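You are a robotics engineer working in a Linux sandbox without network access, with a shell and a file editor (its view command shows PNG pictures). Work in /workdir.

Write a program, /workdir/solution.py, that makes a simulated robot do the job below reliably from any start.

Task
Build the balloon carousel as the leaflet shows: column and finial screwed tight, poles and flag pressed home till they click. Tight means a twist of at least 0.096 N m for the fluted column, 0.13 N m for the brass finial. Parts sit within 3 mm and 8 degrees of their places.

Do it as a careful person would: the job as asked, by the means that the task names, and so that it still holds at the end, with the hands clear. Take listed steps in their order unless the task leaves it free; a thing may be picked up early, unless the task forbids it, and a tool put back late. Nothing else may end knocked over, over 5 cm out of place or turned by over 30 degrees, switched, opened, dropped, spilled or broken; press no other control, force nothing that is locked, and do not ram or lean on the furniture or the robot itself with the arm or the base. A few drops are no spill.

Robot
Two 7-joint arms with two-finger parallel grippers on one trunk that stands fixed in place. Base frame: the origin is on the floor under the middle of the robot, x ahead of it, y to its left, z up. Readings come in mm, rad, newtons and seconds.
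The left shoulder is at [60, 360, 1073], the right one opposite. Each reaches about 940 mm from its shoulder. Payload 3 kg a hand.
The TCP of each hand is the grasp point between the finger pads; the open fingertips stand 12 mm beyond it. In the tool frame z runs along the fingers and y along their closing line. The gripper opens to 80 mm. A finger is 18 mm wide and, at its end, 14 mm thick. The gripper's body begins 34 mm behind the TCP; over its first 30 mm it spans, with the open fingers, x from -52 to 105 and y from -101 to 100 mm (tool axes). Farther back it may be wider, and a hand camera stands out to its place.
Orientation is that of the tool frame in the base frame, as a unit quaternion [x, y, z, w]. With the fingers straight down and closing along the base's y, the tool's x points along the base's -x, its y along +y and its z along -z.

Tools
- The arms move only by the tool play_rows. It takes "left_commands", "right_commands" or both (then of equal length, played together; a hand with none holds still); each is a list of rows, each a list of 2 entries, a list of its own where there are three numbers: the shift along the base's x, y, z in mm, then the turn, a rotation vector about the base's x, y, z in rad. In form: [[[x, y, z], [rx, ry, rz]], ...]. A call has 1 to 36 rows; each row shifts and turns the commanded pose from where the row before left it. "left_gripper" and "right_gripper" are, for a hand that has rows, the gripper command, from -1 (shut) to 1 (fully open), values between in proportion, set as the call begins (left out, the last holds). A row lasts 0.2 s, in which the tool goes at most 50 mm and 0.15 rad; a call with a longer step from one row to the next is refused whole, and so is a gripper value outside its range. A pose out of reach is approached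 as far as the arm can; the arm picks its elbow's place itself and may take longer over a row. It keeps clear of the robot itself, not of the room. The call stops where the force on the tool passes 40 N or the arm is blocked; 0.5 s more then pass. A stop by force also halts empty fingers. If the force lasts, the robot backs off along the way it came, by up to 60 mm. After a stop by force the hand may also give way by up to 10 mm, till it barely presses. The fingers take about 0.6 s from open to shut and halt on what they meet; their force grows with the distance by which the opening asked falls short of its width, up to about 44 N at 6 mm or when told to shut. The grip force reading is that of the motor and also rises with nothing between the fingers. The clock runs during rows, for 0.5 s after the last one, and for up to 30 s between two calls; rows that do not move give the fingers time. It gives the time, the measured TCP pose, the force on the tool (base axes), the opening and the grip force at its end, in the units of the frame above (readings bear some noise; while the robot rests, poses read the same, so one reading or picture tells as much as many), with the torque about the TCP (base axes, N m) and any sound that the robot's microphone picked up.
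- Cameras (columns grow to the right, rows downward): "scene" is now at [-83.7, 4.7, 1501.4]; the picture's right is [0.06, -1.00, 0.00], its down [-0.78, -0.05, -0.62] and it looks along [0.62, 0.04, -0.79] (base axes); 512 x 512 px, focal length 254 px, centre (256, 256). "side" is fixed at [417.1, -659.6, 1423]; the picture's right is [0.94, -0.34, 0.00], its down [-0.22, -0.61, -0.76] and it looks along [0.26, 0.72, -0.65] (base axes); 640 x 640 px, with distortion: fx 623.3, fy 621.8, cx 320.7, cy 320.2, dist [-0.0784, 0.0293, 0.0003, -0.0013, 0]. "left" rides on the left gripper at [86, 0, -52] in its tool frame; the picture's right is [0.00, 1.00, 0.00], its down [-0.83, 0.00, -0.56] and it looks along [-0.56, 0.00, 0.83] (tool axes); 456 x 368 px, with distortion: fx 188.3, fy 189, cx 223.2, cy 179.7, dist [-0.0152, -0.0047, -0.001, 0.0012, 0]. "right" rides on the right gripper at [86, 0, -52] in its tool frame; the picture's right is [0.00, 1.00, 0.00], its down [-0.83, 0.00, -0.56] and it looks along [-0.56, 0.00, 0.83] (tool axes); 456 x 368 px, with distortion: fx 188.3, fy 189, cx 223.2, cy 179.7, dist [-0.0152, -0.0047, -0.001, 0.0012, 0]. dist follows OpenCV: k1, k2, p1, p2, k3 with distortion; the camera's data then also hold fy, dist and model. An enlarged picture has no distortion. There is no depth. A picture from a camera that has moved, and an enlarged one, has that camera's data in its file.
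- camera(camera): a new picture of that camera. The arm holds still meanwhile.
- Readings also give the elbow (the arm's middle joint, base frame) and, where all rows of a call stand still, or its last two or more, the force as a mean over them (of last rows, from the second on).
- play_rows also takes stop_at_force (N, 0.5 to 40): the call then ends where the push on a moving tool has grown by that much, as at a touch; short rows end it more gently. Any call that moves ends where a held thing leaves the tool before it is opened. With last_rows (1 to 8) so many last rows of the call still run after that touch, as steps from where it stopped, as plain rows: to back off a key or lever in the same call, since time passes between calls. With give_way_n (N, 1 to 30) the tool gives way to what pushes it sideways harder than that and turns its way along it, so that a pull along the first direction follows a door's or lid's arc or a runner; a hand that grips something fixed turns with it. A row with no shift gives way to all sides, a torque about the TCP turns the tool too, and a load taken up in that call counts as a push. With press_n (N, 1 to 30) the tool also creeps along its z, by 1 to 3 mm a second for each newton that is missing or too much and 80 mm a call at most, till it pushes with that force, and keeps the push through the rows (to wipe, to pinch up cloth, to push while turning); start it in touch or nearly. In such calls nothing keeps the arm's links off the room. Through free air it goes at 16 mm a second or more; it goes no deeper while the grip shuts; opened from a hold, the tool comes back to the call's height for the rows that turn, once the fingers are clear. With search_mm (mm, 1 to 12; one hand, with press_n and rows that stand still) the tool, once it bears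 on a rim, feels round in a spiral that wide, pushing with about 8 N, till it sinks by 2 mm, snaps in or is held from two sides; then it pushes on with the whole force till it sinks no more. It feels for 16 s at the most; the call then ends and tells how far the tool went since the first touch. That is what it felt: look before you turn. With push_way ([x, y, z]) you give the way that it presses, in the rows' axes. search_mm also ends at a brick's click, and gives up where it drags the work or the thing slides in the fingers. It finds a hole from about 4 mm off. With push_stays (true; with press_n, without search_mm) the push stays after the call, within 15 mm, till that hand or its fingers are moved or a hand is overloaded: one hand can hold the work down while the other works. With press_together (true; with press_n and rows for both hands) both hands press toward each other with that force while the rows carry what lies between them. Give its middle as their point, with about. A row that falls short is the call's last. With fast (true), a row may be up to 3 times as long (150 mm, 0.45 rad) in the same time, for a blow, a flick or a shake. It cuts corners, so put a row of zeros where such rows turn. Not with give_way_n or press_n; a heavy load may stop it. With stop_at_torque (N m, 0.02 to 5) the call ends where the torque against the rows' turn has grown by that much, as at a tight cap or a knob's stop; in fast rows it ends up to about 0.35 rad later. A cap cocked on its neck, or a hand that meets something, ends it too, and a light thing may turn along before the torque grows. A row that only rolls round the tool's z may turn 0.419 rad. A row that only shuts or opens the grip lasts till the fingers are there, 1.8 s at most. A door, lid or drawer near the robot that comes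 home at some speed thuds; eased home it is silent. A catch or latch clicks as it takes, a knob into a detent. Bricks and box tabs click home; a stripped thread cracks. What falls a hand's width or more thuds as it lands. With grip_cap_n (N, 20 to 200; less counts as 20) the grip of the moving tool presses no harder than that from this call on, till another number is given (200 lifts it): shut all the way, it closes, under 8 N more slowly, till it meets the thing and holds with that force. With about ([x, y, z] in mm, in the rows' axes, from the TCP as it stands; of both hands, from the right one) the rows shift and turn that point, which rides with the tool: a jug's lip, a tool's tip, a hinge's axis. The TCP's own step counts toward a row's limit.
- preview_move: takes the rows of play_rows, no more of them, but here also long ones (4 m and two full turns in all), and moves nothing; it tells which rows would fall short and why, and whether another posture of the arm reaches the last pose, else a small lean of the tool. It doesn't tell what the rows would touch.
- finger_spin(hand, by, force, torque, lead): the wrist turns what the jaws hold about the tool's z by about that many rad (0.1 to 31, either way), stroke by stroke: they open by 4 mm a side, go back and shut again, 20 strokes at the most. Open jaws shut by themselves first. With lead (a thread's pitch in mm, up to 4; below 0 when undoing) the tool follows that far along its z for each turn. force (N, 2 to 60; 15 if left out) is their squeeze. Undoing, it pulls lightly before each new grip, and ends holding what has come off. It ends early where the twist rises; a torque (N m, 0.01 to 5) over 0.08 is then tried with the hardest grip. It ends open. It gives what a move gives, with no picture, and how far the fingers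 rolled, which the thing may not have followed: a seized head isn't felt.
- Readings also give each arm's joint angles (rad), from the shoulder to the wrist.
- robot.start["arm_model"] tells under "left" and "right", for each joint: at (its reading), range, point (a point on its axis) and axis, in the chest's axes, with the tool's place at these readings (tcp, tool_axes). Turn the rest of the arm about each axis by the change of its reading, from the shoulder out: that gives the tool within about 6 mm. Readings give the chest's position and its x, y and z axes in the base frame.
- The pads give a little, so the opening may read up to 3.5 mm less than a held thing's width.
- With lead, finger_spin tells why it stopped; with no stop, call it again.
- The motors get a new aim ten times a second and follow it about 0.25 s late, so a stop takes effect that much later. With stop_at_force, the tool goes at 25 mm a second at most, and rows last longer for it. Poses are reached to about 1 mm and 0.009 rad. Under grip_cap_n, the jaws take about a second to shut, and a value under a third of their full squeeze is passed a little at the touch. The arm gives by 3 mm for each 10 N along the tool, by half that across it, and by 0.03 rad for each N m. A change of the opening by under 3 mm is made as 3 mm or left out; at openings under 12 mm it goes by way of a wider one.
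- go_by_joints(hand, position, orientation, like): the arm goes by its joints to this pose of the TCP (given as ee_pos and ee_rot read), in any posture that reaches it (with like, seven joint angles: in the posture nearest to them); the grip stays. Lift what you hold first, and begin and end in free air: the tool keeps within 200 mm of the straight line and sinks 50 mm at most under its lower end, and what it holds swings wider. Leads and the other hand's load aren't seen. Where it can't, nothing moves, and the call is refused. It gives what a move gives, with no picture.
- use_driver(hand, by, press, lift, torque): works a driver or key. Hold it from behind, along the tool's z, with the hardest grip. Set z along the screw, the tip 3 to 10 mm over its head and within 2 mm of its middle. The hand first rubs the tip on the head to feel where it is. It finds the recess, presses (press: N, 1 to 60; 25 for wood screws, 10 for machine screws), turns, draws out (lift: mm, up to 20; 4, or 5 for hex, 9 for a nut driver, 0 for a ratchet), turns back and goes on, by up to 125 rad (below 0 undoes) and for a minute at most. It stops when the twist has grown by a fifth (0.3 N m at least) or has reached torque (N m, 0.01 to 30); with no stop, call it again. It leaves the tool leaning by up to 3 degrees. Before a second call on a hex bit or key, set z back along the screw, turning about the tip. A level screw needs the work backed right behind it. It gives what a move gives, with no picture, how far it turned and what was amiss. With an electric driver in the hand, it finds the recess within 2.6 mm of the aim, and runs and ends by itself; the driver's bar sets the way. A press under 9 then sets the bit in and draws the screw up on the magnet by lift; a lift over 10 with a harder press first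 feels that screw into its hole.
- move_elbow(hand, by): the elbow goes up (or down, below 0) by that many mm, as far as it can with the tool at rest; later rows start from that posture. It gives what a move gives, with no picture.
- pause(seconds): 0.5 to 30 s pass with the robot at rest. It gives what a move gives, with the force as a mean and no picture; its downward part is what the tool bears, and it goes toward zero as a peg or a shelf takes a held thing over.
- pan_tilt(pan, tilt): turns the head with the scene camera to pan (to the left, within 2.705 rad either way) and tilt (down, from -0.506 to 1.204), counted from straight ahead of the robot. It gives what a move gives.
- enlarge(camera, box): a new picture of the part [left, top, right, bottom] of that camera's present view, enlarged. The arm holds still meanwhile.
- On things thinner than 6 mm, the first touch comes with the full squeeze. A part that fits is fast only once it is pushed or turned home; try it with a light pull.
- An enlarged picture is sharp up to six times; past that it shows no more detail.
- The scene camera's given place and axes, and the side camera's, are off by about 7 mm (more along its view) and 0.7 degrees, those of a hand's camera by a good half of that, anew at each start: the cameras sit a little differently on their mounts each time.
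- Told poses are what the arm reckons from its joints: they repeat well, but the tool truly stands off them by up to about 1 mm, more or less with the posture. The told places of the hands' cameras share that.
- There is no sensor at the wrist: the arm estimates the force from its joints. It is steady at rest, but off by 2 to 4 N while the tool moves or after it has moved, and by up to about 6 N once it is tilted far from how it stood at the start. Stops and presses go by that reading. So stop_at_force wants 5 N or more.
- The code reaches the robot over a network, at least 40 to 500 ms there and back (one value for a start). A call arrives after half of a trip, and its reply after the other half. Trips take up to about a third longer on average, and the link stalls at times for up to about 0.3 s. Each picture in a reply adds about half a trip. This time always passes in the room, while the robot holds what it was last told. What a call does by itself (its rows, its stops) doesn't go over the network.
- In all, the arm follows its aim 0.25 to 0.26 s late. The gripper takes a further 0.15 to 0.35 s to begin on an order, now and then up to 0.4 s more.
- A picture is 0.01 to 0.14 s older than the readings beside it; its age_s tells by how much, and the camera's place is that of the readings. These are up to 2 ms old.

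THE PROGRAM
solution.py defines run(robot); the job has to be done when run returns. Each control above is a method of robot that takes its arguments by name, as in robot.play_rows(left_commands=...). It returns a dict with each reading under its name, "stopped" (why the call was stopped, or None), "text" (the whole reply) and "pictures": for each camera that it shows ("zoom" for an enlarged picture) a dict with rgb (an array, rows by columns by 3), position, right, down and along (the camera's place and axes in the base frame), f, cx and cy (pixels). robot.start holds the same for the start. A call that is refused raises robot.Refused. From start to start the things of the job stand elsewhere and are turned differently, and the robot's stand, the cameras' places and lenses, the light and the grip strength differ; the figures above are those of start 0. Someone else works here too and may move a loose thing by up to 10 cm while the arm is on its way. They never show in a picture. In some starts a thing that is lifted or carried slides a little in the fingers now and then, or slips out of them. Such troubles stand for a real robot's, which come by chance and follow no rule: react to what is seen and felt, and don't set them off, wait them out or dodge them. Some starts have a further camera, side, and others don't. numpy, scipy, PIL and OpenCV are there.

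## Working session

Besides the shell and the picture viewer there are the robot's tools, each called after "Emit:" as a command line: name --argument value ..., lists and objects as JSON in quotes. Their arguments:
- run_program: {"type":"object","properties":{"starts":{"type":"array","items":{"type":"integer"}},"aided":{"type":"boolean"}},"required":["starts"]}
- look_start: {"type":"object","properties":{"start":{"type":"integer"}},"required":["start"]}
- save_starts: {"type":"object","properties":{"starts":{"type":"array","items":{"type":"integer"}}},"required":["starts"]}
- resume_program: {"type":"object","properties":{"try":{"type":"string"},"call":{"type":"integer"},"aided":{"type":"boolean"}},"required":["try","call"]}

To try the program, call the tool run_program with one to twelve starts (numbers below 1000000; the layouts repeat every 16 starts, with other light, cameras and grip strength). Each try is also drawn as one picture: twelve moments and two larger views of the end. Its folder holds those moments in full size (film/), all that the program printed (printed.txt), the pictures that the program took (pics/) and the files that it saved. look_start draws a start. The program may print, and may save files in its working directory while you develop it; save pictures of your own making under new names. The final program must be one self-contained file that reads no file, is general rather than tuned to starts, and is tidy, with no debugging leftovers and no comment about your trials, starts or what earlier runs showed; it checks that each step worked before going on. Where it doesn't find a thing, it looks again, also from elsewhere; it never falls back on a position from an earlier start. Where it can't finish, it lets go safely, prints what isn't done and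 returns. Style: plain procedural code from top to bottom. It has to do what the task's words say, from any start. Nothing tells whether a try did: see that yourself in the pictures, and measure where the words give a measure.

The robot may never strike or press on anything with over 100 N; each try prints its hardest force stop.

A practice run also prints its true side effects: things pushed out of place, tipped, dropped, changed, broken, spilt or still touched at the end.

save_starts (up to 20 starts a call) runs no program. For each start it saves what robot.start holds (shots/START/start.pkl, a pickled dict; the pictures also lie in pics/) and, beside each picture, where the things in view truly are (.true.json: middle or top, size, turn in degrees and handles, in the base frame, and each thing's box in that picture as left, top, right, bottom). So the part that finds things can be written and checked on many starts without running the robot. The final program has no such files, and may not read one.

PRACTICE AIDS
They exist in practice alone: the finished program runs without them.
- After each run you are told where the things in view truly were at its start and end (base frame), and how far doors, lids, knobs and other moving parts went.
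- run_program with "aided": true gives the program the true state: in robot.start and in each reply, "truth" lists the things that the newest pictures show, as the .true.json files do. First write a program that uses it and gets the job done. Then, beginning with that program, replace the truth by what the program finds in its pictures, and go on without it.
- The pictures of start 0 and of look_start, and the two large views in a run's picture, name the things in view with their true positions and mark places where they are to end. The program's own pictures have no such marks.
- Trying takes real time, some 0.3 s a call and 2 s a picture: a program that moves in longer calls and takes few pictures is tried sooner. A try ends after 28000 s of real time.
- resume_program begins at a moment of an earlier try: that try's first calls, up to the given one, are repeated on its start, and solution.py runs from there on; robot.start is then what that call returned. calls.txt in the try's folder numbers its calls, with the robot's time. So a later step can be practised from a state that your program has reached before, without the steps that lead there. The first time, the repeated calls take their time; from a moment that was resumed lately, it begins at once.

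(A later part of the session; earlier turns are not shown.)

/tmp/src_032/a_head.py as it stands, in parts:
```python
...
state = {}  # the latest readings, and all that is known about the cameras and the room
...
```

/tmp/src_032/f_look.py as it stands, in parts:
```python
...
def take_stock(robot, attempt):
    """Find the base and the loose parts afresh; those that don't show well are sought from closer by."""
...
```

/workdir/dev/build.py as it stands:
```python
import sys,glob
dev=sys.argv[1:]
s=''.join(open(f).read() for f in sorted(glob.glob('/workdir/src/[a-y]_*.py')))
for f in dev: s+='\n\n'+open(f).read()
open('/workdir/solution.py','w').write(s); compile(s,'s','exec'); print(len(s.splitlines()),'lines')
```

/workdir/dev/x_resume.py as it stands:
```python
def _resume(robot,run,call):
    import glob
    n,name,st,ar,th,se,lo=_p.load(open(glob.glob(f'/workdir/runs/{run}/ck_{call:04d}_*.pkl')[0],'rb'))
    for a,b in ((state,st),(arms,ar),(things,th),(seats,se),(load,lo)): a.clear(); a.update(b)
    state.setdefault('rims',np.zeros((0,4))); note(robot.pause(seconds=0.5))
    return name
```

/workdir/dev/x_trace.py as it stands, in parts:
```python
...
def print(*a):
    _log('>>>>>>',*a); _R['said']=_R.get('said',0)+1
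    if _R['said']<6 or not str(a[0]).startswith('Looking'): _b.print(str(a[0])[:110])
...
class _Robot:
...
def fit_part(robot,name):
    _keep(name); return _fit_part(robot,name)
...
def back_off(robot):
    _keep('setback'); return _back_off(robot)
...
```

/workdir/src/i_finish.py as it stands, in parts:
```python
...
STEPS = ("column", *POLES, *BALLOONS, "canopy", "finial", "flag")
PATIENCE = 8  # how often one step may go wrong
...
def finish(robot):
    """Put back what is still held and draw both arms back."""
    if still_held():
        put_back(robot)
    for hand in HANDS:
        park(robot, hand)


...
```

Emit:
resume_program --try "028_start75" --call 479 --aided true

```text
start 75: the program ran to its end; ended at 1164 s after 178 calls; force stops 0; side effects: none; picture: runs/042_start75/film.png
truly, at the start (base frame, mm): carousel base middle [624.0, 30.0, 747.0], turned -94.0 degrees; little balloon middle [860.0, 56.0, 745.0], turned -12.0 degrees; little balloon middle [680.0, -108.0, 745.0], turned -54.0 degrees; little balloon middle [771.0, -46.0, 745.0], turned -39.0 degrees; little balloon middle [755.0, -127.0, 745.0], turned 163.0 degrees; striped canopy middle [602.0, 178.0, 739.0], turned 179.0 degrees; fluted column middle [774.0, 213.0, 803.0], turned -64.0 degrees; brass pole middle [614.0, -236.0, 788.0], turned -80.0 degrees; brass pole middle [673.0, -225.0, 788.0], turned -80.0 degrees; brass pole middle [732.0, -215.0, 788.0], turned -80.0 degrees; brass pole middle [791.0, -204.0, 788.0], turned -80.0 degrees; brass finial middle [753.0, 405.0, 734.0], turned -35.0 degrees; little flag middle [733.0, 181.0, 726.0], turned -10.0 degrees; carousel parts board middle [708.0, -252.0, 738.0], turned -80.0 degrees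; straw hat brim middle [650.0, -480.0, 729.0], turned -78.0 degrees; peg board middle [750.0, 262.0, 732.0], turned -64.0 degrees
truly, at the end (base frame, mm): carousel base middle [600.0, -41.0, 747.0], turned -83.0 degrees; little balloon middle [629.0, -5.0, 805.0], turned -75.0 degrees; little balloon middle [637.0, -69.0, 805.0], turned -71.0 degrees; little balloon middle [564.0, -13.0, 805.0], turned -18.0 degrees; little balloon middle [572.0, -77.0, 805.0], turned -90.0 degrees; striped canopy middle [600.0, -41.0, 873.0], turned -174.0 degrees; fluted column middle [600.0, -41.0, 832.0], turned -77.0 degrees; brass pole middle [572.0, -77.0, 812.0], turned 168.0 degrees; brass pole middle [564.0, -13.0, 812.0], turned -11.0 degrees; brass pole middle [628.0, -5.0, 812.0], turned -24.0 degrees; brass pole middle [637.0, -69.0, 812.0], turned -174.0 degrees; brass finial middle [600.0, -41.0, 906.0], turned -114.0 degrees; little flag middle [733.0, 181.0, 726.0], turned -10.0 degrees; carousel parts board middle [708.0, -252.0, 738.0], turned -80.0 degrees; peg board middle [750.0, 263.0, 732.0], turned -64.0 degrees; carousel leaflet middle [994.0, 31.0, 853.0], turned -89.0 degrees
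[-92.0, -85.0, -99.0] [ 0.538  0.569  0.113  1.707 -0.093  0.862  0.428]
tighten 0.19999999999999998 [-92.0, -86.0, -126.0] 48.89999999999998
tighten again 0.19999999999999998 [-93.0, -87.0, -128.0]
23.5 -0.20 [-92.0, -84.0, -124.0] 
24.0 -0.11 [-90.0, -82.0, -122.0] 
24.5 -0.01 [-89.0, -81.0, -121.0] 
24.5 -0.12 [-89.0, -81.0, -121.0] 
24.0 -0.17 [-88.0, -80.0, -120.0] 
23.6 -0.23 [-80.0, -73.0, -112.0] 
23.6 -0.22 [-79.0, -71.0, -102.0] 
24.0 -0.14 [-79.0, -71.0, -91.0] 
24.0 -0.18 [-79.0, -71.0, -79.0] 
24.0 0.12 [-79.0, -71.0, -85.0] 
24.0 0.13 [-79.0, -73.0, -92.0] 
23.8 0.16 [-79.0, -73.0, -98.0] 
23.6 0.23 [-79.0, -73.0, -105.0] 
23.6 0.25 [-79.0, -73.0, -109.0] 
24.0 0.15 [-79.0, -73.0, -109.0] 
24.1 0.24 [-79.0, -73.0, -109.0] 
24.5 0.15 [-79.0, -73.0, -109.0] 
24.5 0.25 [-79.0, -73.0, -109.0] 
24.3 0.13 [-79.0, -73.0, -110.0] 
23.8 0.20 [-79.0, -73.0, -110.0] 
23.6 0.20 [-80.0, -75.0, -111.0] 
24.0 0.22 [-82.0, -76.0, -113.0] 
24.5 0.13 [-82.0, -76.0, -113.0] 
24.5 0.07 [-82.0, -76.0, -113.0] 
24.1 0.12 [-83.0, -77.0, -114.0]
```

Emit:
resume_program --try "028_start73" --call 118 --aided true

```text
start 73: the program ran to its end; ended at 402 s after 154 calls; force stops 0; side effects: none; picture: runs/043_start73/film.png
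truly, at the start (base frame, mm): carousel base middle [719.0, 69.0, 747.0], turned 179.0 degrees; little balloon middle [861.0, -136.0, 745.0], turned -170.0 degrees; little balloon middle [801.0, -115.0, 745.0], turned -178.0 degrees; little balloon middle [551.0, -74.0, 745.0], turned -172.0 degrees; little balloon middle [687.0, -95.0, 745.0], turned -90.0 degrees; striped canopy middle [615.0, 258.0, 739.0], turned -14.0 degrees; fluted column middle [799.0, 219.0, 803.0], turned -97.0 degrees; brass pole middle [636.0, -203.0, 788.0], turned -98.0 degrees; brass pole middle [695.0, -211.0, 788.0], turned -98.0 degrees; brass pole middle [755.0, -219.0, 788.0], turned -98.0 degrees; brass pole middle [814.0, -227.0, 788.0], turned -98.0 degrees; brass finial middle [694.0, 372.0, 734.0], turned 42.0 degrees; little flag middle [585.0, 100.0, 725.0], turned -124.0 degrees; carousel parts board middle [721.0, -247.0, 738.0], turned -98.0 degrees; peg board middle [806.0, 274.0, 732.0], turned -97.0 degrees; straw hat brim middle [650.0, -480.0, 729.0], turned -78.0 degrees
truly, at the end (base frame, mm): carousel base middle [688.0, 29.0, 747.0], turned 136.0 degrees; little balloon middle [861.0, -136.0, 745.0], turned -170.0 degrees; little balloon middle [801.0, -115.0, 745.0], turned -178.0 degrees; little balloon middle [551.0, -74.0, 745.0], turned -172.0 degrees; little balloon middle [687.0, -95.0, 745.0], turned -90.0 degrees; striped canopy middle [615.0, 258.0, 739.0], turned -14.0 degrees; fluted column middle [688.0, 29.0, 832.0], turned -150.0 degrees; brass pole middle [636.0, -203.0, 788.0], turned -98.0 degrees; brass pole middle [695.0, -211.0, 788.0], turned -98.0 degrees; brass pole middle [755.0, -219.0, 788.0], turned -98.0 degrees; brass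 pole middle [814.0, -227.0, 788.0], turned -98.0 degrees; brass finial middle [694.0, 372.0, 734.0], turned 42.0 degrees; little flag middle [585.0, 100.0, 725.0], turned -124.0 degrees; carousel leaflet middle [992.0, 43.0, 853.0], turned -91.0 degrees; peg board middle [806.0, 274.0, 732.0], turned -97.0 degrees; carousel parts board middle [721.0, -247.0, 738.0], turned -98.0 degrees
[179.0, -92.0, 42.0] [ 0.438  0.723  0.056  1.534 -0.042  0.88   0.236]
tighten 0.22 [168.0, -118.0, 42.0] 26.099999999999994
tighten again 0.24000000000000002 [139.0, -147.0, 42.0]
22.6 -0.05 [139.0, -138.0, 42.0] 
22.6 -0.09 [139.0, -127.0, 42.0] 
22.4 -0.06 [142.0, -116.0, 42.0] 
22.4 -0.01 [142.0, -104.0, 42.0] 
22.4 -0.05 [142.0, -93.0, 42.0] 
22.4 0.03 [142.0, -81.0, 42.0] 
22.4 -0.01 [142.0, -70.0, 42.0] 
22.4 0.04 [142.0, -59.0, 42.0] 
22.4 0.08 [142.0, -47.0, 42.0] 
22.7 -0.07 [142.0, -55.0, 42.0] 
22.6 -0.02 [142.0, -63.0, 42.0] 
22.7 0.03 [141.0, -71.0, 42.0] 
22.7 0.05 [141.0, -79.0, 42.0] 
22.7 -0.11 [141.0, -87.0, 42.0] 
22.4 -0.09 [141.0, -95.0, 42.0] 
22.4 0.02 [141.0, -103.0, 42.0] 
22.7 0.06 [141.0, -111.0, 42.0] 
22.6 0.04 [141.0, -120.0, 42.0] 
22.6 0.06 [141.0, -128.0, 42.0] 
22.4 0.08 [141.0, -136.0, 42.0] 
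22.6 0.15 [141.0, -143.0, 42.0] 
22.4 0.16 [138.0, -148.0, 42.0] 
22.6 0.26 [136.0, -150.0, 42.0] 
22.8 0.19 [136.0, -150.0, 42.0] 
22.8 0.04 [136.0, -150.0, 42.0]
```

```bash
cd /workdir; ls runs/032_start86/ck_*; grep -n ">>>>>>\|\*\*\*" runs/032_start86/trace.txt | cut -c1-160 | head -30; cat > /tmp/x_go.py <<'E'
def _go_on(robot,run,call,last=None):
    robot=_Robot(robot); _R['n']=call
    name=_resume(robot,run,call)
    todo=[s for s in STEPS[STEPS.index(state['step']):]] if name=='setback' else list(STEPS[STEPS.index(name.replace('put','')):])
    if last: todo=todo[:todo.index(last)+1]
    attempt,failures=int(name=='setback'),0
    while todo and failures<PATIENCE:
        try:
            if attempt:
                back_off(robot); take_stock(robot,attempt)
            while todo:
                state['step']=todo[0]; fit_part(robot,todo[0]); todo.pop(0); failures,state['doubt']=0,0.0
        except Exception as trouble:
            print(f'Looking again: {trouble}.'); attempt,failures=attempt+1,failures+1; state['doubt']+=0.7
    finish(robot); print('left',todo)
E
cp /tmp/x_go.py dev/x_go.py; cat > /tmp/x_r.py <<'E'
def run(robot): _go_on(robot,'032_start86',326)
E
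python3 dev/build.py dev/x_trace.py dev/x_resume.py dev/x_go.py /tmp/x_r.py
```

```text
runs/032_start86/ck_0052_column.pkl
runs/032_start86/ck_0066_putcolumn.pkl
runs/032_start86/ck_0115_pole1.pkl
runs/032_start86/ck_0129_putpole1.pkl
runs/032_start86/ck_0148_pole2.pkl
runs/032_start86/ck_0160_putpole2.pkl
runs/032_start86/ck_0177_pole3.pkl
runs/032_start86/ck_0189_putpole3.pkl
runs/032_start86/ck_0205_pole4.pkl
runs/032_start86/ck_0214_putpole4.pkl
runs/032_start86/ck_0231_balloonred.pkl
runs/032_start86/ck_0243_putballoonred.pkl
runs/032_start86/ck_0257_balloonblue.pkl
runs/032_start86/ck_0268_putballoonblue.pkl
runs/032_start86/ck_0282_balloonyellow.pkl
runs/032_start86/ck_0293_putballoonyellow.pkl
runs/032_start86/ck_0295_setback.pkl
runs/032_start86/ck_0326_balloonyellow.pkl
runs/032_start86/ck_0377_putballoonyellow.pkl
runs/032_start86/ck_0407_setback.pkl
runs/032_start86/ck_0502_balloonyellow.pkl
runs/032_start86/ck_0502_setback.pkl
runs/032_start86/ck_0591_balloonyellow.pkl
runs/032_start86/ck_0591_setback.pkl
runs/032_start86/ck_0681_balloonyellow.pkl
runs/032_start86/ck_0681_setback.pkl
runs/032_start86/ck_0773_balloonyellow.pkl
runs/032_start86/ck_0773_setback.pkl
runs/032_start86/ck_0851_balloonyellow.pkl
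runs/032_start86/ck_0857_setback.pkl
runs/032_start86/ck_0955_balloonyellow.pkl
runs/032_start86/ck_0955_setback.pkl
runs/032_start86/ck_0960_end.pkl
72:            *** 99 finger_spin ['204.4', 'fingers rolled: 13.003']
73:            *** 103 finger_spin ['239.6', 'fingers rolled: 5.515', 'stopped: the twist at the wrist rose to the torque asked for']
103:            *** 144 play_rows ['heard: snap']
126:            *** 173 play_rows ['heard: snap']
149:            *** 201 play_rows ['heard: snap']
172:            *** 227 play_rows ['heard: snap']
227:            *** 295 go_by_joints ['heard: thud', 'stopped (right hand): the held thing left the tool; the commanded pose is now the measured', 'posture off 
231:>>>>>> Looking again: stopped (right hand): the held thing left the tool; the commanded pose is now the measured one.
261:            *** REFUSED 350 go_by_joints it found no way there; nothing moved
262:            *** REFUSED 350 go_by_joints it found no way there; nothing moved
263:            *** REFUSED 350 go_by_joints it found no way there; nothing moved
294:            *** 395 play_rows ['heard: thud']
295:            *** 396 play_rows ['heard: thud']
315:>>>>>> Looking again: the balloon yellow is not seen in its place.
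351:>>>>>> Looking again: the balloon yellow is not to be seen.
384:>>>>>> Looking again: the balloon yellow is not to be seen.
417:>>>>>> Looking again: the balloon yellow is not to be seen.
450:>>>>>> Looking again: the balloon yellow is not to be seen.
485:>>>>>> Looking again: the balloon yellow is not where it was.
520:>>>>>> Looking again: the balloon yellow is not to be seen.
523:>>>>>> Not done: balloon yellow, balloon green, canopy, finial, flag
524:>>>>>> real 3489 cpu 1086
2351 lines
```

Emit:
resume_program --try "032_start86" --call 326

```text
start 86: the program ran to its end; ended at 1861 s after 729 calls; force stops 1, the hardest at 40 N; side effects: none; picture: runs/044_start86/film.png
truly, at the start (base frame, mm): carousel base middle [650.0, 38.0, 747.0], turned 84.0 degrees; little balloon middle [611.0, -308.0, 745.0], turned 87.0 degrees; little balloon middle [789.0, -157.0, 745.0], turned 80.0 degrees; little balloon middle [711.0, -122.0, 745.0], turned -28.0 degrees; little balloon middle [620.0, -75.0, 745.0], turned 144.0 degrees; striped canopy middle [699.0, 271.0, 739.0], turned 91.0 degrees; fluted column middle [825.0, 133.0, 803.0], turned -91.0 degrees; brass pole middle [639.0, -222.0, 788.0], turned -81.0 degrees; brass pole middle [698.0, -212.0, 788.0], turned -81.0 degrees; brass pole middle [757.0, -203.0, 788.0], turned -81.0 degrees; brass pole middle [816.0, -193.0, 788.0], turned -81.0 degrees; brass finial middle [568.0, 240.0, 734.0], turned -88.0 degrees; little flag middle [795.0, 279.0, 725.0], turned -77.0 degrees; carousel parts board middle [733.0, -239.0, 738.0], turned -81.0 degrees; peg board middle [826.0, 188.0, 732.0], turned -91.0 degrees; straw hat brim middle [650.0, -480.0, 729.0], turned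 -78.0 degrees
truly, at the end (base frame, mm): carousel base middle [651.0, 38.0, 747.0], turned 79.0 degrees; little balloon middle [690.0, 64.0, 805.0], turned 107.0 degrees; little balloon middle [677.0, 0.0, 805.0], turned 10.0 degrees; little balloon middle [626.0, 76.0, 805.0], turned -93.0 degrees; little balloon middle [614.0, 12.0, 805.0], turned -58.0 degrees; striped canopy middle [652.0, 38.0, 873.0], turned -101.0 degrees; fluted column middle [651.0, 38.0, 832.0], turned -112.0 degrees; brass pole middle [626.0, 76.0, 812.0], turned 56.0 degrees; brass pole middle [689.0, 63.0, 812.0], turned -61.0 degrees; brass pole middle [677.0, 0.0, 812.0], turned -153.0 degrees; brass pole middle [613.0, 12.0, 812.0], turned 31.0 degrees; brass finial middle [651.0, 38.0, 906.0], turned -150.0 degrees; little flag middle [770.0, 34.0, 725.0], turned 49.0 degrees
Looking again: the canopy is not where it was.
Looking again: stopped in row 1 (left hand): the held thing left the tool; the commanded pose is now the measu
Looking again: the flag is not seen in its place.
Looking again: there is no way to take the flag.
Looking again: there is no way to take the flag.
left
```

```bash
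cd /workdir; cat runs/044_start86/printed.txt | cut -c1-200; grep -n ">>>>>>\|\*\*\*" runs/044_start86/trace.txt | cut -c1-220; grep -n -E "flag" runs/044_start86/trace.txt | cut -c1-170 | tail -70
```

```text
Looking again: the canopy is not where it was.
Looking again: stopped in row 1 (left hand): the held thing left the tool; the commanded pose is now the measu
Looking again: the flag is not seen in its place.
Looking again: there is no way to take the flag.
Looking again: there is no way to take the flag.
left
7:            *** REFUSED 354 go_by_joints it found no way there; nothing moved
8:            *** REFUSED 354 go_by_joints it found no way there; nothing moved
9:            *** REFUSED 354 go_by_joints it found no way there; nothing moved
17:            *** 377 play_rows ['stopped in row 22 (right hand): the force on the tool passed its limit at 40 N (the readin']
66:>>>>>> Looking again: the canopy is not where it was.
91:            *** 476 play_rows ['stopped in row 1 (left hand): the held thing left the tool; the commanded pose is now the ']
95:>>>>>> Looking again: stopped in row 1 (left hand): the held thing left the tool; the commanded pose is now the measured one.
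96:            *** 478 play_rows ['stopped in row 1 (left hand): the held thing left the tool; the commanded pose is now the ']
168:            *** 575 finger_spin ['1010.0', 'fingers rolled: 13.003']
169:            *** 578 finger_spin ['1065.4', 'fingers rolled: 13.003']
170:            *** 584 finger_spin ['1121.8', 'fingers rolled: 11.764', 'stopped: the twist at the wrist rose to the torque asked for']
284:            *** 710 play_rows ['heard: thud']
309:>>>>>> Looking again: the flag is not seen in its place.
338:>>>>>> Looking again: there is no way to take the flag.
365:>>>>>> Looking again: there is no way to take the flag.
392:>>>>>> Looking again: there is no way to take the flag.
419:>>>>>> Looking again: there is no way to take the flag.
446:>>>>>> Looking again: there is no way to take the flag.
479:>>>>>> Looking again: there is no way to take the flag.
506:>>>>>> Looking again: there is no way to take the flag.
508:>>>>>> left ['flag']
336:  1346  760  push_out flag  -> False 
337:  1346  760 fit_part flag  -> ! 
338:>>>>>> Looking again: there is no way to take the flag.
342:  1387  794  search [16] flag arr(351855, 3)  -> (<[752.4  42.9 725.8] h48 t90.1>,0.57) 
356:      flag <[752.4  42.9 725.8] h48 t90.1>
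358:  1402  801   locate [2] flag  -> 3.13 <[753.5  40.  725.9] h48 t90.1>
359:  1402  801  look_closely flag  -> None 
360:  1402  801  pick_up flag {..}  -> False {}
361:  1402  801   pick_up flag {..} [-0.8 -0.4  0.   0.4  0.8]  -> False {}
362:  1402  801  shift_aside flag  -> False 
363:  1402  801  push_out flag  -> False 
364:  1402  801 fit_part flag  -> ! 
365:>>>>>> Looking again: there is no way to take the flag.
369:  1444  835  search [16] flag arr(351855, 3)  -> (<[752.3  43.1 725.8] h48 t90.1>,0.47) 
383:      flag <[752.3  43.1 725.8] h48 t90.1>
385:  1468  842   locate [2] flag  -> 3.38 <[753.4  39.9 725.9] h48 t90.4>
386:  1468  842  look_closely flag  -> None 
387:  1468  842  pick_up flag {..}  -> False {}
388:  1468  842   pick_up flag {..} [-0.8 -0.4  0.   0.4  0.8]  -> False {}
389:  1468  842  shift_aside flag  -> False 
390:  1468  842  push_out flag  -> False 
391:  1468  842 fit_part flag  -> ! 
392:>>>>>> Looking again: there is no way to take the flag.
396:  1508  876  search [16] flag arr(351855, 3)  -> (<[752.2  43.  725.7] h48 t90.1>,0.54) 
410:      flag <[752.2  43.  725.7] h48 t90.1>
412:  1523  883   locate [2] flag  -> 3.28 <[753.5  40.  726.2] h48 t90.9>
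413:  1523  883  look_closely flag  -> None 
414:  1523  883  pick_up flag {..}  -> False {}
415:  1523  883   pick_up flag {..} [-0.8 -0.4  0.   0.4  0.8]  -> False {}
416:  1523  883  shift_aside flag  -> False 
417:  1523  883  push_out flag  -> False 
418:  1523  883 fit_part flag  -> ! 
419:>>>>>> Looking again: there is no way to take the flag.
423:  1564  917  search [16] flag arr(351855, 3)  -> (<[752.3  43.  725.9] h48 t90.0>,0.56) 
437:      flag <[752.3  43.  725.9] h48 t90.0>
439:  1578  924   locate [2] flag  -> 3.39 <[753.4  39.8 726.3] h48 t90.6>
440:  1578  924  look_closely flag  -> None 
441:  1578  924  pick_up flag {..}  -> False {}
442:  1578  924   pick_up flag {..} [-0.8 -0.4  0.   0.4  0.8]  -> False {}
443:  1578  924  shift_aside flag  -> False 
444:  1578  924  push_out flag  -> False 
445:  1578  924 fit_part flag  -> ! 
446:>>>>>> Looking again: there is no way to take the flag.
450:  1620  958  search [16] flag arr(351855, 3)  -> (<[752.3  43.1 725.7] h48 t90.3>,0.45) 
451:  1638  963  search [20] flag arr(351855, 3)  -> (<[753.8  39.7 726. ] h48 t91.0>,0.38) 
452:  1663  971  search [24] flag arr(351855, 3)  -> (<[753.6  39.3 727.2] h49 t92.1>,0.40) 
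453:  1682  976  search [28] flag arr(351855, 3)  -> (<[753.6  39.3 727.2] h49 t92.1>,0.40) 
454:  1707  984  search [32] flag arr(351855, 3)  -> (<[753.9  39.7 725.8] h47 t89.6>,0.38) 
455:  1730  989  search [36] flag arr(351855, 3)  -> (<[753.9  39.7 725.8] h47 t89.6>,0.38) 
456:  1757  997  search [40] flag arr(351855, 3)  -> (<[753.6  39.3 727.2] h49 t92.1>,0.40) 
470:      flag <[753.6  39.3 727.2] h49 t92.1>
472:  1792 1007   locate [2] flag  -> 1.82 <[753.4  40.1 725.6] h48 t90.5>
473:  1792 1007  look_closely flag  -> None 
474:  1792 1007  pick_up flag {..}  -> False {}
475:  1792 1007   pick_up flag {..} [-0.8 -0.4  0.   0.4  0.8]  -> False {}
476:  1792 1007  shift_aside flag  -> False 
477:  1792 1007  push_out flag  -> False 
478:  1792 1007 fit_part flag  -> ! 
479:>>>>>> Looking again: there is no way to take the flag.
483:  1833 1041  search [16] flag arr(351855, 3)  -> (<[752.3  43.3 725.9] h48 t90.8>,0.54) 
497:      flag <[752.3  43.3 725.9] h48 t90.8>
499:  1848 1048   locate [2] flag  -> 3.58 <[753.5  39.9 725.8] h48 t90.4>
500:  1848 1048  look_closely flag  -> None 
501:  1848 1048  pick_up flag {..}  -> False {}
502:  1848 1048   pick_up flag {..} [-0.8 -0.4  0.   0.4  0.8]  -> False {}
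503:  1848 1048  shift_aside flag  -> False 
504:  1848 1048  push_out flag  -> False 
505:  1848 1048 fit_part flag  -> ! 
506:>>>>>> Looking again: there is no way to take the flag.
508:>>>>>> left ['flag']
```

View /workdir/runs/044_start86/film.png

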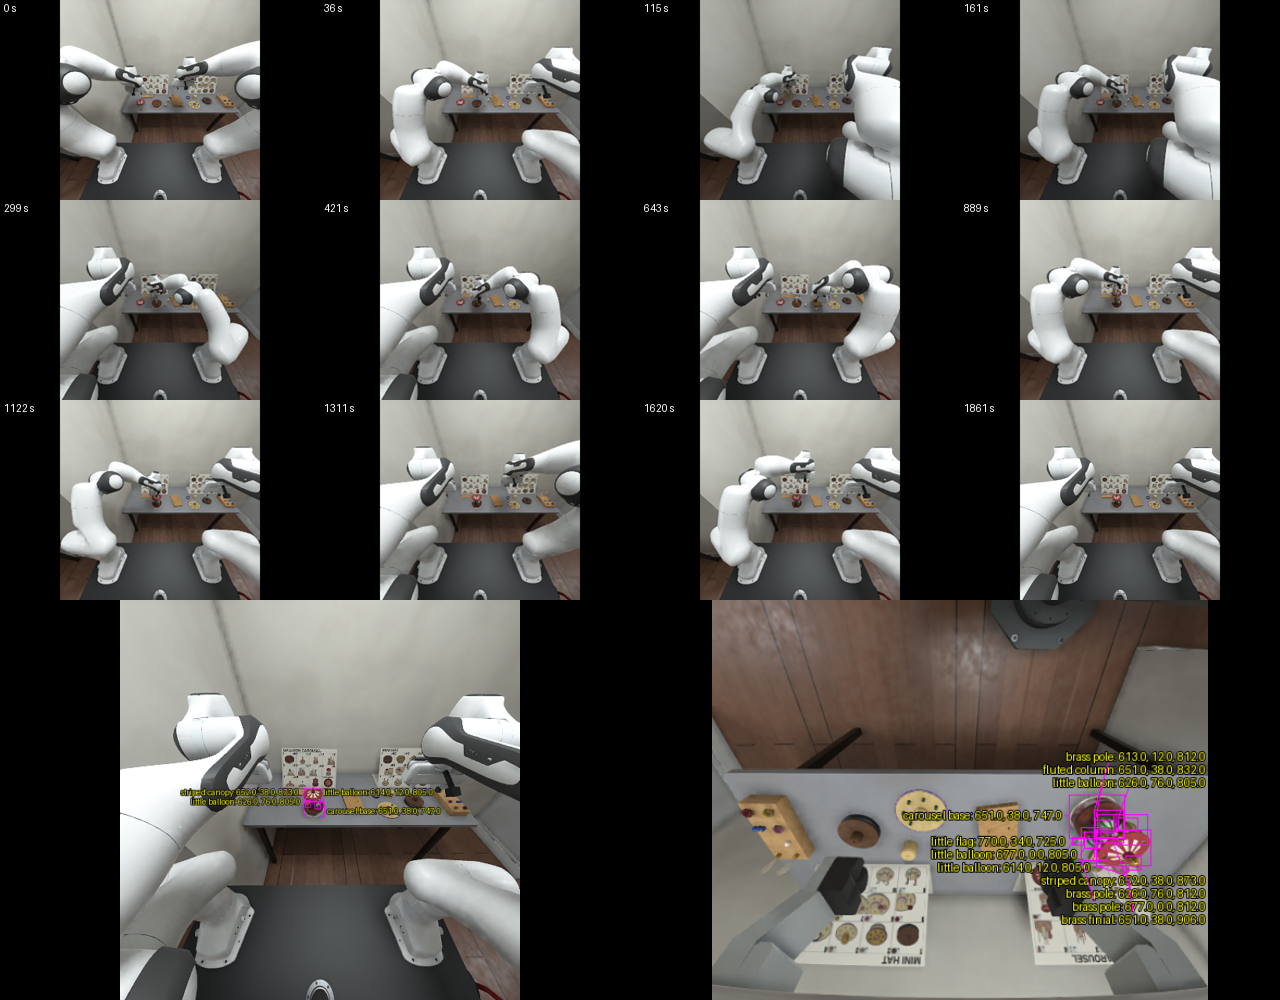

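```bash
cd /workdir; sed -n '10,30p;58,100p' runs/044_start86/trace.txt | grep -v "^      [a-z]" | sed 's/^ *//; s/  */ /g' | cut -c1-190; python3 dev/calls.py 044_start86 370 381; python3 dev/calls.py 044_start86 468 482
```

```text
619 356 carry {..} -> 8 
624 358 lower left 35.79 6 -> 1.19 z [ 571.3 -219.9 734.9] F [-2.5, 2.7, 6.1] op 28.1 clicked False
627 360 lay_down {..} -> None 
627 360 shift_aside balloon yellow -> True 
643 369 locate [2] balloon yellow -> 2.54 <[ 563.4 -184.5 726.5] h-72 t77.0>
643 369 look_closely balloon yellow -> None 
654 372 locate [1] balloon yellow -> 1.51 <[ 564.3 -185.8 726.3] h-84 t76.5>
*** 377 play_rows ['stopped in row 22 (right hand): the force on the tool passed its limit at 40 N (the readin']
667 378 lower right 53.44 -> 4.24 z [ 570.7 -219.2 735. ] F [-0.8, -1.8, 0.2] op 44.0 clicked False
669 380 pick_up balloon yellow {..} -> True right w 28.1 slant 53 <[-27.5 0.1 22. ] h2 t126.5>
679 385 carry {..} -> 92 
679 386 fit_load {..} False -> (<[621.2 75.9 887.9] h-68 t0.9>,0.94) 
679 386 fit_load {..} True -> (<[621.2 75.9 887.9] h-68 t0.9>,0.94) 
679 386 look_at_load -> None <[-28.2 -0.3 22. ] h2 t125.5><[621.6 76.5 888.5] h-68 t0.9>
679 387 base_turn [1] 0.60 -> -0.02 
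679 387 fit [1] base <[649.9 38.3 719.6] h-54 t0.0> [1] [6] riders=[4] -> (<[649.8 38.3 719.3] h-54 t0.1>,0.88) 
679 387 look_at_base right -> True <[649.8 38.3 719.3] h-54 t0.0>
679 388 fit [1] pole <[622.6 75.4 750.3] h-114 t0.0> [1] [6] reaches=(1.50,1,0.60,0.40) -> (<[622.6 75.4 750.3] h-114 t0.0>,0.00) 
679 388 look_at_tip right pole 3 -> [622.58 75.39 872.31] 
679 388 look_at_seat [-46. 0. 60.] -> [622.58 75.39 779.31] 
691 392 lower right 68.85 6 -> -0.15 z [622.1 76.9 842.9] F [1.3, 2.4, 0.2] op 28.1 clicked False
742 424 fit [1] balloon <[611.9 12.1 780.4] h-38 t0.0> [1] [6] pivot=0 -> (<[612.4 12. 781.7] h-38 t0.6>,0.74) 
742 424 gauge right balloon green -> True 
742 424 inspect right balloon green -> None <[ 0. -46. 61.8] h15 t0.0>
742 424 fit_part balloon green -> None 
757 431 search [1] canopy arr(9261, 3) -> (<[684.5 278.8 718.9] h102 t0.0>,0.06) 
757 431 locate [1] canopy -> ! <[700.6 269. 718.4] h135 t0.0>
757 431 pick_up canopy {..} -> ! {}
757 431 fit_part canopy -> ! 
>>>>>> Looking again: the canopy is not where it was.
763 434 back_off -> None 
792 464 base_turn [3] 3.14 -> 0.02 
792 464 find_base [16] -> None 
792 464 search [16] canopy arr(351855, 3) -> (<[697.5 327.3 718.6] h45 t0.1>,0.70) 
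792 464 search [16] finial arr(351855, 3) -> (<[570.2 238.5 717.6] h45 t0.0>,0.69) 
792 464 search [16] flag arr(351855, 3) -> (<[813.4 287.5 726.1] h-75 t91.6>,0.51) 
792 464 take_stock 1 -> None 
806 468 locate [1] canopy -> 1.94 <[696.3 328.8 718.4] h45 t0.0>
815 473 lower left 38.25 -> -0.55 z [696. 328.8 757.8] F [-1.3, 2.2, -0.2] op 38.1 clicked False
816 474 pick_up canopy {..} -> True left w 22.4 slant 0 <[ 0. -0. 39.6] h-149 t180.0>
*** 476 play_rows ['stopped in row 1 (left hand): the held thing left the tool; the commanded pose is now the ']
820 476 carry {..} -> ! 
820 476 put_on canopy -> ! 
820 476 fit_part canopy -> ! 
>>>>>> Looking again: stopped in row 1 (left hand): the held thing left the tool; the commanded pose is now the measured one.
*** 478 play_rows ['stopped in row 1 (left hand): the held thing left the tool; the commanded pose is now the ']
825 480 back_off -> None 
858 510 base_turn [4] 3.14 -> 0.02 
858 510 find_base [16] -> None 
858 510 search [16] canopy arr(351855, 3) -> (<[697.2 326.3 718.9] h48 t0.0>,0.74) 
370 play_ r 1x [0. 0. 0.] [0. 0. 0.] {'right_gripper': 0.08} -> [570.8, -212.5, 848.4] F [-0.3, -0.9, -0.3] Tz -0.12 op 44.0 
371 go_by r  {} -> [569.5, -218.5, 784.0] F [-0.2, -2.4, 0.2] Tz -0.15 op 44.0 
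372 enlarge right pick_up
373 play_ r 1x [ 1.3 -0.7  0.1] [-0. -0.  0.] {} -> [571.4, -218.7, 784.1] F [-0.7, -2.6, -0.6] Tz -0.24 op 44.0 
374 play_ r 1x [-0.6 -0.5  0. ] [0. 0. 0.] {} -> [570.1, -219.3, 784.4] F [0.3, -2.9, -0.3] Tz -0.08 op 44.0 
375 play_ r 1x [ 0.7  0.1 -0.3] [0. 0. 0.] {} -> [571.1, -219.4, 784.2] F [-0.3, -2.6, -0.2] Tz -0.07 op 44.0 
376 play_ r 1x [-0.3  0.2 -0.1] [0. 0. 0.] {} -> [571.0, -219.3, 784.2] F [-0.3, -2.6, -0.2] Tz -0.08 op 44.0 
377 play_ r 23x [  0.    0.  -53.4] [0. 0. 0.] {'stop_at_force': 7} -> [570.5, -219.1, 735.0] F [-0.3, -1.4, -0.7] Tz -0.24 op 43.7 stopped in row 22 (right hand): the force on the tool passed its limit
378 play_ r 2x [ 0.   0.  -4.2] [0. 0. 0.] {'stop_at_force': 8} -> [570.7, -219.2, 735.0] F [-0.8, -1.8, 0.2] Tz -0.15 op 44.0 stopped in row 2 (right hand): the force on the tool changed by as muc
379 play_ r 1x [0.  0.  1.5] [0. 0. 0.] {} -> [570.8, -219.0, 735.9] F [-0.4, -1.7, -0.8] Tz -0.17 op 44.0 
380 play_ r 1x [0. 0. 0.] [0. 0. 0.] {'right_gripper': -1.0, 'grip_cap_n': 25} -> [570.8, -219.0, 735.8] F [-0.4, -1.6, -0.8] Tz -0.17 op 28.1 
381 play_ r 5x [ 0.   0.  48.4] [0. 0. 0.] {} -> [570.6, -218.6, 784.2] F [0.1, -0.6, -1.2] Tz -0.33 op 28.1 
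468 enlarge left pick_up
469 play_ l 1x [-1.9  1.  -0.2] [ 0. -0.  0.] {} -> [695.9, 328.7, 796.7] F [0.3, 1.4, -0.1] Tz 0.19 op 38.1 
470 play_ l 1x [ 0.4  0.1 -0.3] [0. 0. 0.] {} -> [695.9, 328.7, 796.7] F [0.3, 1.5, -0.1] Tz 0.17 op 38.1 
471 play_ l 1x [ 0.4  0.1 -0.3] [0. 0. 0.] {} -> [697.0, 328.9, 795.6] F [0.5, 2.2, -0.8] Tz 0.17 op 38.1 
472 play_ l 1x [-0.7 -0.1  0.8] [0. 0. 0.] {} -> [695.9, 328.8, 796.6] F [1.6, 2.0, -0.3] Tz 0.19 op 38.1 
473 play_ l 17x [  0.    0.  -38.2] [0. 0. 0.] {'stop_at_force': 7} -> [696.0, 328.8, 757.8] F [-1.3, 2.2, -0.2] Tz 0.25 op 38.1 
474 play_ l 1x [0. 0. 0.] [0. 0. 0.] {'left_gripper': -1.0, 'grip_cap_n': 200} -> [696.2, 328.8, 758.0] F [-1.0, 2.0, 0.2] Tz 0.23 op 22.4 
475 play_ l 4x [ 0.  0. 38.] [0. 0. 0.] {} -> [695.9, 328.6, 796.4] F [0.5, 0.6, 2.1] Tz 0.03 op 22.4 
476 play_ l 1x [-0.5 -0.5 19.3] [-0.  0. -0.] {} -> [695.7, 328.5, 816.0] F [2.4, 1.4, 0.2] Tz 0.08 op 0.0 stopped in row 1 (left hand): the held thing left the tool; the comman
477 pause r  {'seconds': 1} -> [340.8, -378.9, 1159.9] F [-1.1, -1.2, -0.7] Tz 0.05 op 79.9 
478 play_ l 1x [0. 0. 0.] [0. 0. 0.] {'left_gripper': -1.0} -> [695.6, 328.5, 815.8] F [2.4, 1.5, 0.2] Tz 0.1 op 0.0 stopped in row 1 (left hand): the held thing left the tool; the comman
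479 play_ l 1x [0. 0. 0.] [0. 0. 0.] {'left_gripper': -0.68} -> [695.6, 328.4, 815.8] F [2.4, 1.6, 0.2] Tz 0.1 op 13.0 
480 play_ l 5x [ 0.  0. 45.] [0. 0. 0.] {} -> [695.6, 328.4, 860.5] F [1.6, 1.8, -0.3] Tz 0.24 op 13.0 
481 play_ l 2x [-0.1  0.2 44.6] [-0. -0. -0.] {} -> [695.1, 328.7, 904.7] F [-0.1, 1.1, 0.1] Tz 0.11 op 13.0 
482 go_by l  {} -> [508.2, 179.0, 1089.4] F [0.9, 2.1, -0.4] Tz 0.08 op 13.0 
```

```bash
cd /workdir; sed -n '195,310p' runs/044_start86/trace.txt | grep -v "^      [a-z]" | grep -v "base_turn\|fit .1. canopy" | sed 's/^ *//; s/  */ /g' | cut -c1-170
```

```text
1210 640 fit_load {..} False -> (<[650.1 34.3 961.9] h-68 t4.0>,0.83) 
1210 640 fit_load {..} True -> (<[650.1 34.3 961.9] h-68 t4.0>,0.83) 
1210 640 look_at_load -> None <[-1.8 -0.4 16.9] h97 t138.6><[649.7 34.3 960.8] h-68 t4.0>
1210 641 look_at_base left -> True <[651.6 35.7 719.8] h-57 t0.0>
1210 642 fit [1] finial <[651.2 36.1 891.8] h154 t0.0> [1] [6] reaches=(1.50,1,0.60,0.40) -> (<[651.5 36.3 892.1] h154 t0.0>,0.78) 
1210 642 look_at_tip left finial -> [651.52 36.31 921.06] 
1210 642 look_at_seat [ 0. 0. 193.] -> [651.52 36.31 912.82] 
1214 645 fit_load {..} False -> (<[651.7 35.8 961.6] h-72 t1.1>,0.81) 
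1214 645 fit_load {..} True -> (<[651.7 35.8 961.6] h-72 t1.1>,0.81) 
1214 645 look_at_load -> None <[-2.3 -0.4 17.2] h100 t139.3><[651. 36.2 961.4] h-72 t1.0>
1214 646 look_at_base left -> True <[652. 35.7 719.8] h-57 t0.0>
1214 647 fit [1] finial <[651.4 35.9 891.8] h154 t0.0> [1] [6] reaches=(1.50,1,0.60,0.40) -> (<[651.6 36. 891.9] h154 t0.0>,0.78) 
1214 647 look_at_tip left finial -> [651.63 36.05 920.93] 
1214 647 look_at_seat [ 0. 0. 193.] -> [651.63 36.05 912.78] 
1223 653 lower left 11.51 6 -> 7.31 z [662.5 42.3 932.2] F [-0.5, 2.2, -1.1] op 12.4 clicked False
1225 655 fit_load {..} False -> (<[652.1 35.9 960.8] h-72 t0.1>,0.82) 
1225 655 fit_load {..} True -> (<[653.6 36.7 960.4] h-66 t2.8>,0.83) 
1225 655 look_at_load -> None <[-2.2 -0.5 17.1] h99 t139.5><[651.3 36.3 960.4] h-72 t0.2>
1225 656 look_at_base left -> True <[652. 35.7 719.7] h-57 t0.0>
1225 657 fit [1] finial <[651.4 35.9 891.7] h154 t0.0> [1] [6] reaches=(1.50,1,0.60,0.40) -> (<[651.6 36.1 891.8] h154 t0.0>,0.79) 
1225 657 look_at_tip left finial -> [651.63 36.11 920.83] 
1225 657 look_at_seat [ 0. 0. 193.] -> [651.63 36.11 912.67] 
1231 660 lower left 11.65 6 -> 7.55 z [662.8 42.3 932.3] F [0.3, 1.2, 3.5] op 12.4 clicked False
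1232 662 fit_load {..} False -> (<[653.7 37.1 960.5] h-72 t2.2>,0.82) 
1232 662 fit_load {..} True -> (<[653.7 37. 960.4] h-66 t2.6>,0.85) 
1232 662 look_at_load -> None <[-0.6 -0.4 16.2] h99 t137.3><[653. 37.6 960.1] h-72 t2.1>
1232 663 look_at_base left -> True <[651.9 35.8 719.6] h-57 t0.0>
1232 664 fit [1] finial <[651.3 36.2 891.6] h154 t0.0> [1] [6] reaches=(1.50,1,0.60,0.40) -> (<[651.5 36.3 891.7] h154 t0.0>,0.77) 
1232 664 look_at_tip left finial -> [651.45 36.35 920.72] 
1232 664 look_at_seat [ 0. 0. 193.] -> [651.45 36.35 912.63] 
1240 668 lower left 11.01 6 -> 7.31 z [662.7 42.8 932. ] F [-1.6, -0.7, 0.0] op 12.4 clicked False
1241 670 fit_load {..} False -> (<[652.1 35.3 961.1] h-70 t2.2>,0.81) 
1241 670 fit_load {..} True -> (<[652.1 35.3 961.1] h-70 t2.2>,0.81) 
1241 670 look_at_load -> None <[-1.8 -0.3 16.8] h98 t139.3><[651.6 35.8 960.6] h-70 t2.0>
1241 671 look_at_base left -> True <[651.8 35.5 719.9] h-57 t0.0>
1241 672 fit [1] finial <[651.1 35.8 891.9] h154 t0.0> [1] [6] reaches=(1.50,1,0.60,0.40) -> (<[651.6 36.1 892.1] h154 t0.0>,0.81) 
1241 672 look_at_tip left finial -> [651.57 36.07 921.12] 
1241 672 look_at_seat [ 0. 0. 193.] -> [651.57 36.07 912.93] 
1250 678 lower left 12.24 6 -> 6.34 z [659.7 41.2 931.4] F [-1.4, 0.4, 2.9] op 12.4 clicked False
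1252 680 fit_load {..} False -> (<[650.3 34.6 960.8] h-72 t0.3>,0.83) 
1252 680 fit_load {..} True -> (<[650.3 34.6 960.8] h-72 t0.3>,0.83) 
1252 680 look_at_load -> None <[-1.9 -0.3 16.9] h100 t139.5><[649.5 35.1 960.6] h-72 t0.3>
1252 681 look_at_base left -> True <[651.9 35.6 719.7] h-57 t0.0>
1252 682 fit [1] finial <[651.2 35.8 891.7] h154 t0.0> [1] [6] reaches=(1.50,1,0.60,0.40) -> (<[651.6 36. 891.8] h154 t0.0>,0.78) 
1252 682 look_at_tip left finial -> [651.58 36.02 920.83] 
1252 682 look_at_seat [ 0. 0. 193.] -> [651.58 36.02 912.71] 
1258 685 lower left 11.53 6 -> 7.53 z [663.5 41.1 932.3] F [-1.1, -0.2, 1.6] op 12.4 clicked False
1260 687 fit_load {..} False -> (<[653.1 34.4 960.9] h-72 t0.4>,0.84) 
1260 687 fit_load {..} True -> (<[653.1 34.4 960.9] h-72 t0.4>,0.84) 
1260 687 look_at_load -> None <[-1.7 -0.3 16.8] h100 t139.5><[652.4 34.6 960.4] h-72 t0.4>
1260 688 look_at_base left -> True <[651.7 35.6 719.7] h-57 t0.0>
1260 689 fit [1] finial <[651. 35.9 891.7] h154 t0.0> [1] [6] reaches=(1.50,1,0.60,0.40) -> (<[651.4 36. 891.9] h154 t0.0>,0.79) 
1260 689 look_at_tip left finial -> [651.35 36.03 920.89] 
1260 689 look_at_seat [ 0. 0. 193.] -> [651.35 36.03 912.73] 
1266 692 lower left 11.87 6 -> 7.37 z [661.8 43.6 932.3] F [-0.8, -0.5, 0.9] op 12.4 clicked False
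1267 694 fit_load {..} False -> (<[652.9 38.5 960.6] h-73 t2.4>,0.83) 
1267 694 fit_load {..} True -> (<[652.9 38.4 960.6] h-65 t2.8>,0.84) 
1267 694 look_at_load -> None <[-0.3 -0.3 16. ] h101 t137.3><[652.4 39.2 960.4] h-73 t2.5>
1267 695 look_at_base left -> True <[651.9 35.6 719.7] h-57 t0.0>
1267 696 fit [1] finial <[651. 35.7 891.7] h154 t0.0> [1] [6] reaches=(1.50,1,0.60,0.40) -> (<[651.5 36. 891.8] h154 t0.0>,0.78) 
1267 696 look_at_tip left finial -> [651.48 36.01 920.81] 
1267 696 look_at_seat [ 0. 0. 193.] -> [651.48 36.01 912.67] 
1273 701 fit_load {..} False -> (<[650.7 34.9 961.7] h-69 t2.0>,0.81) 
1273 701 fit_load {..} True -> (<[650.7 34.9 961.7] h-69 t2.0>,0.81) 
1273 701 look_at_load -> None <[-1.7 -0.4 16.8] h98 t139.3><[650.7 35.9 961.5] h-69 t2.0>
1273 702 look_at_base left -> True <[651.9 35.5 719.8] h-57 t0.0>
1273 703 fit [1] finial <[651.5 35.9 891.8] h154 t0.0> [1] [6] reaches=(1.50,1,0.60,0.40) -> (<[651.6 36. 892. ] h154 t0.0>,0.80) 
1273 703 look_at_tip left finial -> [651.64 36.05 920.98] 
1273 703 look_at_seat [ 0. 0. 193.] -> [651.64 36.05 912.83] 
1281 709 lower left 11.35 6 -> 0.15 z [665.8 44.9 925.1] F [0.2, -0.1, 2.9] op 12.4 clicked False
*** 710 play_rows ['heard: thud']
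1284 711 put_on flag -> None 
1284 712 look_at_base left -> True <[651.8 35.5 719.8] h-57 t0.0>
1284 713 fit [1] flag <[652.1 35.1 913.4] h-69 t0.0> [1] [6] pivot=0 -> (<[651.9 35.3 913.6] h-77 t0.6>,0.12) 
1284 713 gauge left flag -> False 
1290 716 look_at_base left -> True <[653.6 36.2 719. ] h-57 t0.0>
1290 717 fit [1] flag <[653.3 35.6 906.1] h-69 t0.0> [1] [6] pivot=0 -> (<[653.3 35.7 905.4] h-65 t0.7>,0.22) 
1290 717 gauge left flag -> False 
1294 719 look_at_base left -> True <[653.3 35.6 719.2] h-57 t0.0>
1294 720 fit [1] flag <[652.4 35.6 905.8] h-69 t0.0> [1] [6] pivot=0 -> (<[652.5 35.6 905.7] h-70 t0.2>,0.15) 
1294 720 gauge left flag -> False 
1300 722 look_at_base left -> True <[652.8 36.5 718.7] h-57 t0.0>
1300 723 fit [1] flag <[652.9 36.3 910.8] h-69 t0.0> [1] [6] pivot=0 -> (<[653. 36.3 912. ] h-73 t0.1>,0.16) 
1300 723 gauge left flag -> False 
1300 723 inspect left flag -> ! <[ 0. 0. 193.6] h-12 t0.0>
1300 723 fit_part flag -> ! 
>>>>>> Looking again: the flag is not seen in its place.
1303 724 back_off -> None 
```

```bash
cd /workdir; ls runs/044_start86/ck_*flag*; sed -n '186,195p' runs/044_start86/trace.txt | cut -c1-200; head -3 runs/044_start86/calls.txt; sed -n '326,330p' runs/044_start86/calls.txt; ls runs/044_start86/pics | head -3;  ls runs/044_start86/pics | wc -l; grep -c enlarge runs/044_start86/calls.txt; python3 dev/calls.py 044_start86 630 653
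```

```text
runs/044_start86/ck_0605_flag.pkl
runs/044_start86/ck_0637_putflag.pkl
runs/044_start86/ck_0753_flag.pkl
runs/044_start86/ck_0794_flag.pkl
runs/044_start86/ck_0835_flag.pkl
runs/044_start86/ck_0876_flag.pkl
runs/044_start86/ck_0917_flag.pkl
runs/044_start86/ck_0997_flag.pkl
runs/044_start86/ck_1041_flag.pkl
  1171  616   lower left 42.81  -> 4.71 z [829.1 300.8 732.3] F [-1.2, 1.7, 1.7] op 0.0 clicked False
  1178  620  push_out flag  -> True 
  1182  624    search [2] flag arr(9261, 3)  -> (<[756.  253.8 726. ] h-58 t91.8>,0.70) 
  1182  624   locate [2] flag  -> 21.53 <[756.  253.8 726. ] h-58 t91.8>
  1182  624  look_closely flag  -> None 
  1191  628   locate [1] flag  -> 0.76 <[756.1 254.6 726. ] h-58 t91.5>
  1201  634   lower left 43.23  -> 4.43 z [746.2 247.7 734.7] F [0.3, 0.4, 1.0] op 27.0 clicked False
  1204  636  pick_up flag {..}  -> True left w 12.4 slant -45 <[ 1.4  0.1 15.4] h100 t134.6>
  1210  639   carry {..}  -> 23 
  1210  640    fit_load {..} False  -> (<[650.1  34.3 961.9] h-68 t4.0>,0.83) 
1 1.8 s go_by_joints
2 3.5 s go_by_joints
3 4.5 s play_rows
326 559.3 s enlarge
327 560.7 s pause
328 563.7 s go_by_joints
329 565.8 s go_by_joints
330 568.6 s go_by_joints
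1000_zoom.json
1000_zoom.png
1001_zoom.json
516
351
630 play_ l 1x [ 0.5 -0.5 -0.1] [0. 0. 0.] {} -> [746.8, 247.5, 772.4] F [-0.2, 3.4, 3.2] Tz -0.19 op 27.0 
631 play_ l 1x [-0.8  0.7  0.9] [0. 0. 0.] {} -> [745.7, 248.6, 773.8] F [0.0, 2.6, 0.8] Tz -0.12 op 27.0 
632 play_ l 1x [ 0.3 -0.4 -0.5] [0. 0. 0.] {} -> [745.7, 248.6, 773.5] F [0.0, 2.4, 0.8] Tz -0.1 op 27.0 
633 play_ l 19x [  0.    0.  -43.2] [0. 0. 0.] {'stop_at_force': 7} -> [746.2, 247.9, 734.7] F [-0.1, 0.0, 0.8] Tz 0.23 op 27.0 stopped in row 19 (left hand): the force on the tool changed by as muc
634 play_ l 2x [ 0.   0.  -4.4] [0. 0. 0.] {'stop_at_force': 8} -> [746.2, 247.7, 734.7] F [0.3, 0.4, 1.0] Tz 0.21 op 27.0 stopped in row 2 (left hand): the force on the tool changed by as much
635 play_ l 1x [0.  0.  1.5] [0. 0. 0.] {} -> [746.3, 247.8, 735.7] F [0.1, 0.7, -0.2] Tz 0.18 op 27.0 
636 play_ l 1x [0. 0. 0.] [0. 0. 0.] {'left_gripper': -1.0, 'grip_cap_n': 200} -> [746.2, 247.7, 735.6] F [1.7, 0.6, 0.0] Tz 0.26 op 12.4 
637 play_ l 4x [ 0.  0. 38.] [0. 0. 0.] {} -> [746.0, 248.4, 773.7] F [-0.6, 0.7, 2.0] Tz 0.07 op 12.4 
638 go_by l  {} -> [757.4, 259.9, 845.5] F [1.4, 3.0, 0.2] Tz 0.4 op 12.4 
639 go_by l  {} -> [661.3, 40.8, 971.4] F [0.4, 1.5, -0.2] Tz 0.27 op 12.4 
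640 enlarge left look_at_load
641 enlarge left look_at_base
642 enlarge left look_at_tip
643 play_ l 1x [1.1 1.7 0.9] [ 0.02 -0.07 -0.  ] {} -> [662.7, 43.0, 972.3] F [0.2, 0.0, 1.8] Tz 0.39 op 12.4 
644 play_ l 1x [-0.3 -0.5 -0.1] [0. 0. 0.] {} -> [662.5, 42.8, 972.7] F [0.3, -0.4, 1.1] Tz 0.39 op 12.4 
645 enlarge left look_at_load
646 enlarge left look_at_base
647 enlarge left look_at_tip
648 play_ l 4x [  0.4  -0.2 -36.4] [ 0.   -0.02  0.  ] {} -> [662.1, 42.8, 935.8] F [-0.2, 2.7, 1.3] Tz 0.49 op 12.4 
649 play_ l 1x [ 0.7 -0.1  0.5] [0. 0. 0.] {} -> [663.0, 42.4, 936.3] F [-1.3, 1.5, 2.0] Tz 0.5 op 12.4 
650 play_ l 1x [-0.2  0.3  0.1] [0. 0. 0.] {} -> [663.0, 42.3, 936.5] F [-1.4, 1.5, 2.0] Tz 0.51 op 12.4 
651 play_ l 1x [-0.2  0.4 -0.1] [0. 0. 0.] {} -> [663.0, 42.3, 936.4] F [-1.4, 1.5, 2.0] Tz 0.47 op 12.4 
652 play_ l 5x [  0.    0.  -11.5] [0. 0. 0.] {'stop_at_force': 6} -> [662.4, 42.3, 932.2] F [-0.8, 0.7, 0.3] Tz 0.31 op 12.4 stopped in row 4 (left hand): the force on the tool changed by as much
653 play_ l 4x [ 0.   0.  -7.3] [0. 0. 0.] {'stop_at_force': 7} -> [662.5, 42.3, 932.2] F [-0.5, 2.2, -1.1] Tz 0.36 op 12.4 stopped in row 3 (left hand): the force on the tool changed by as much
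```

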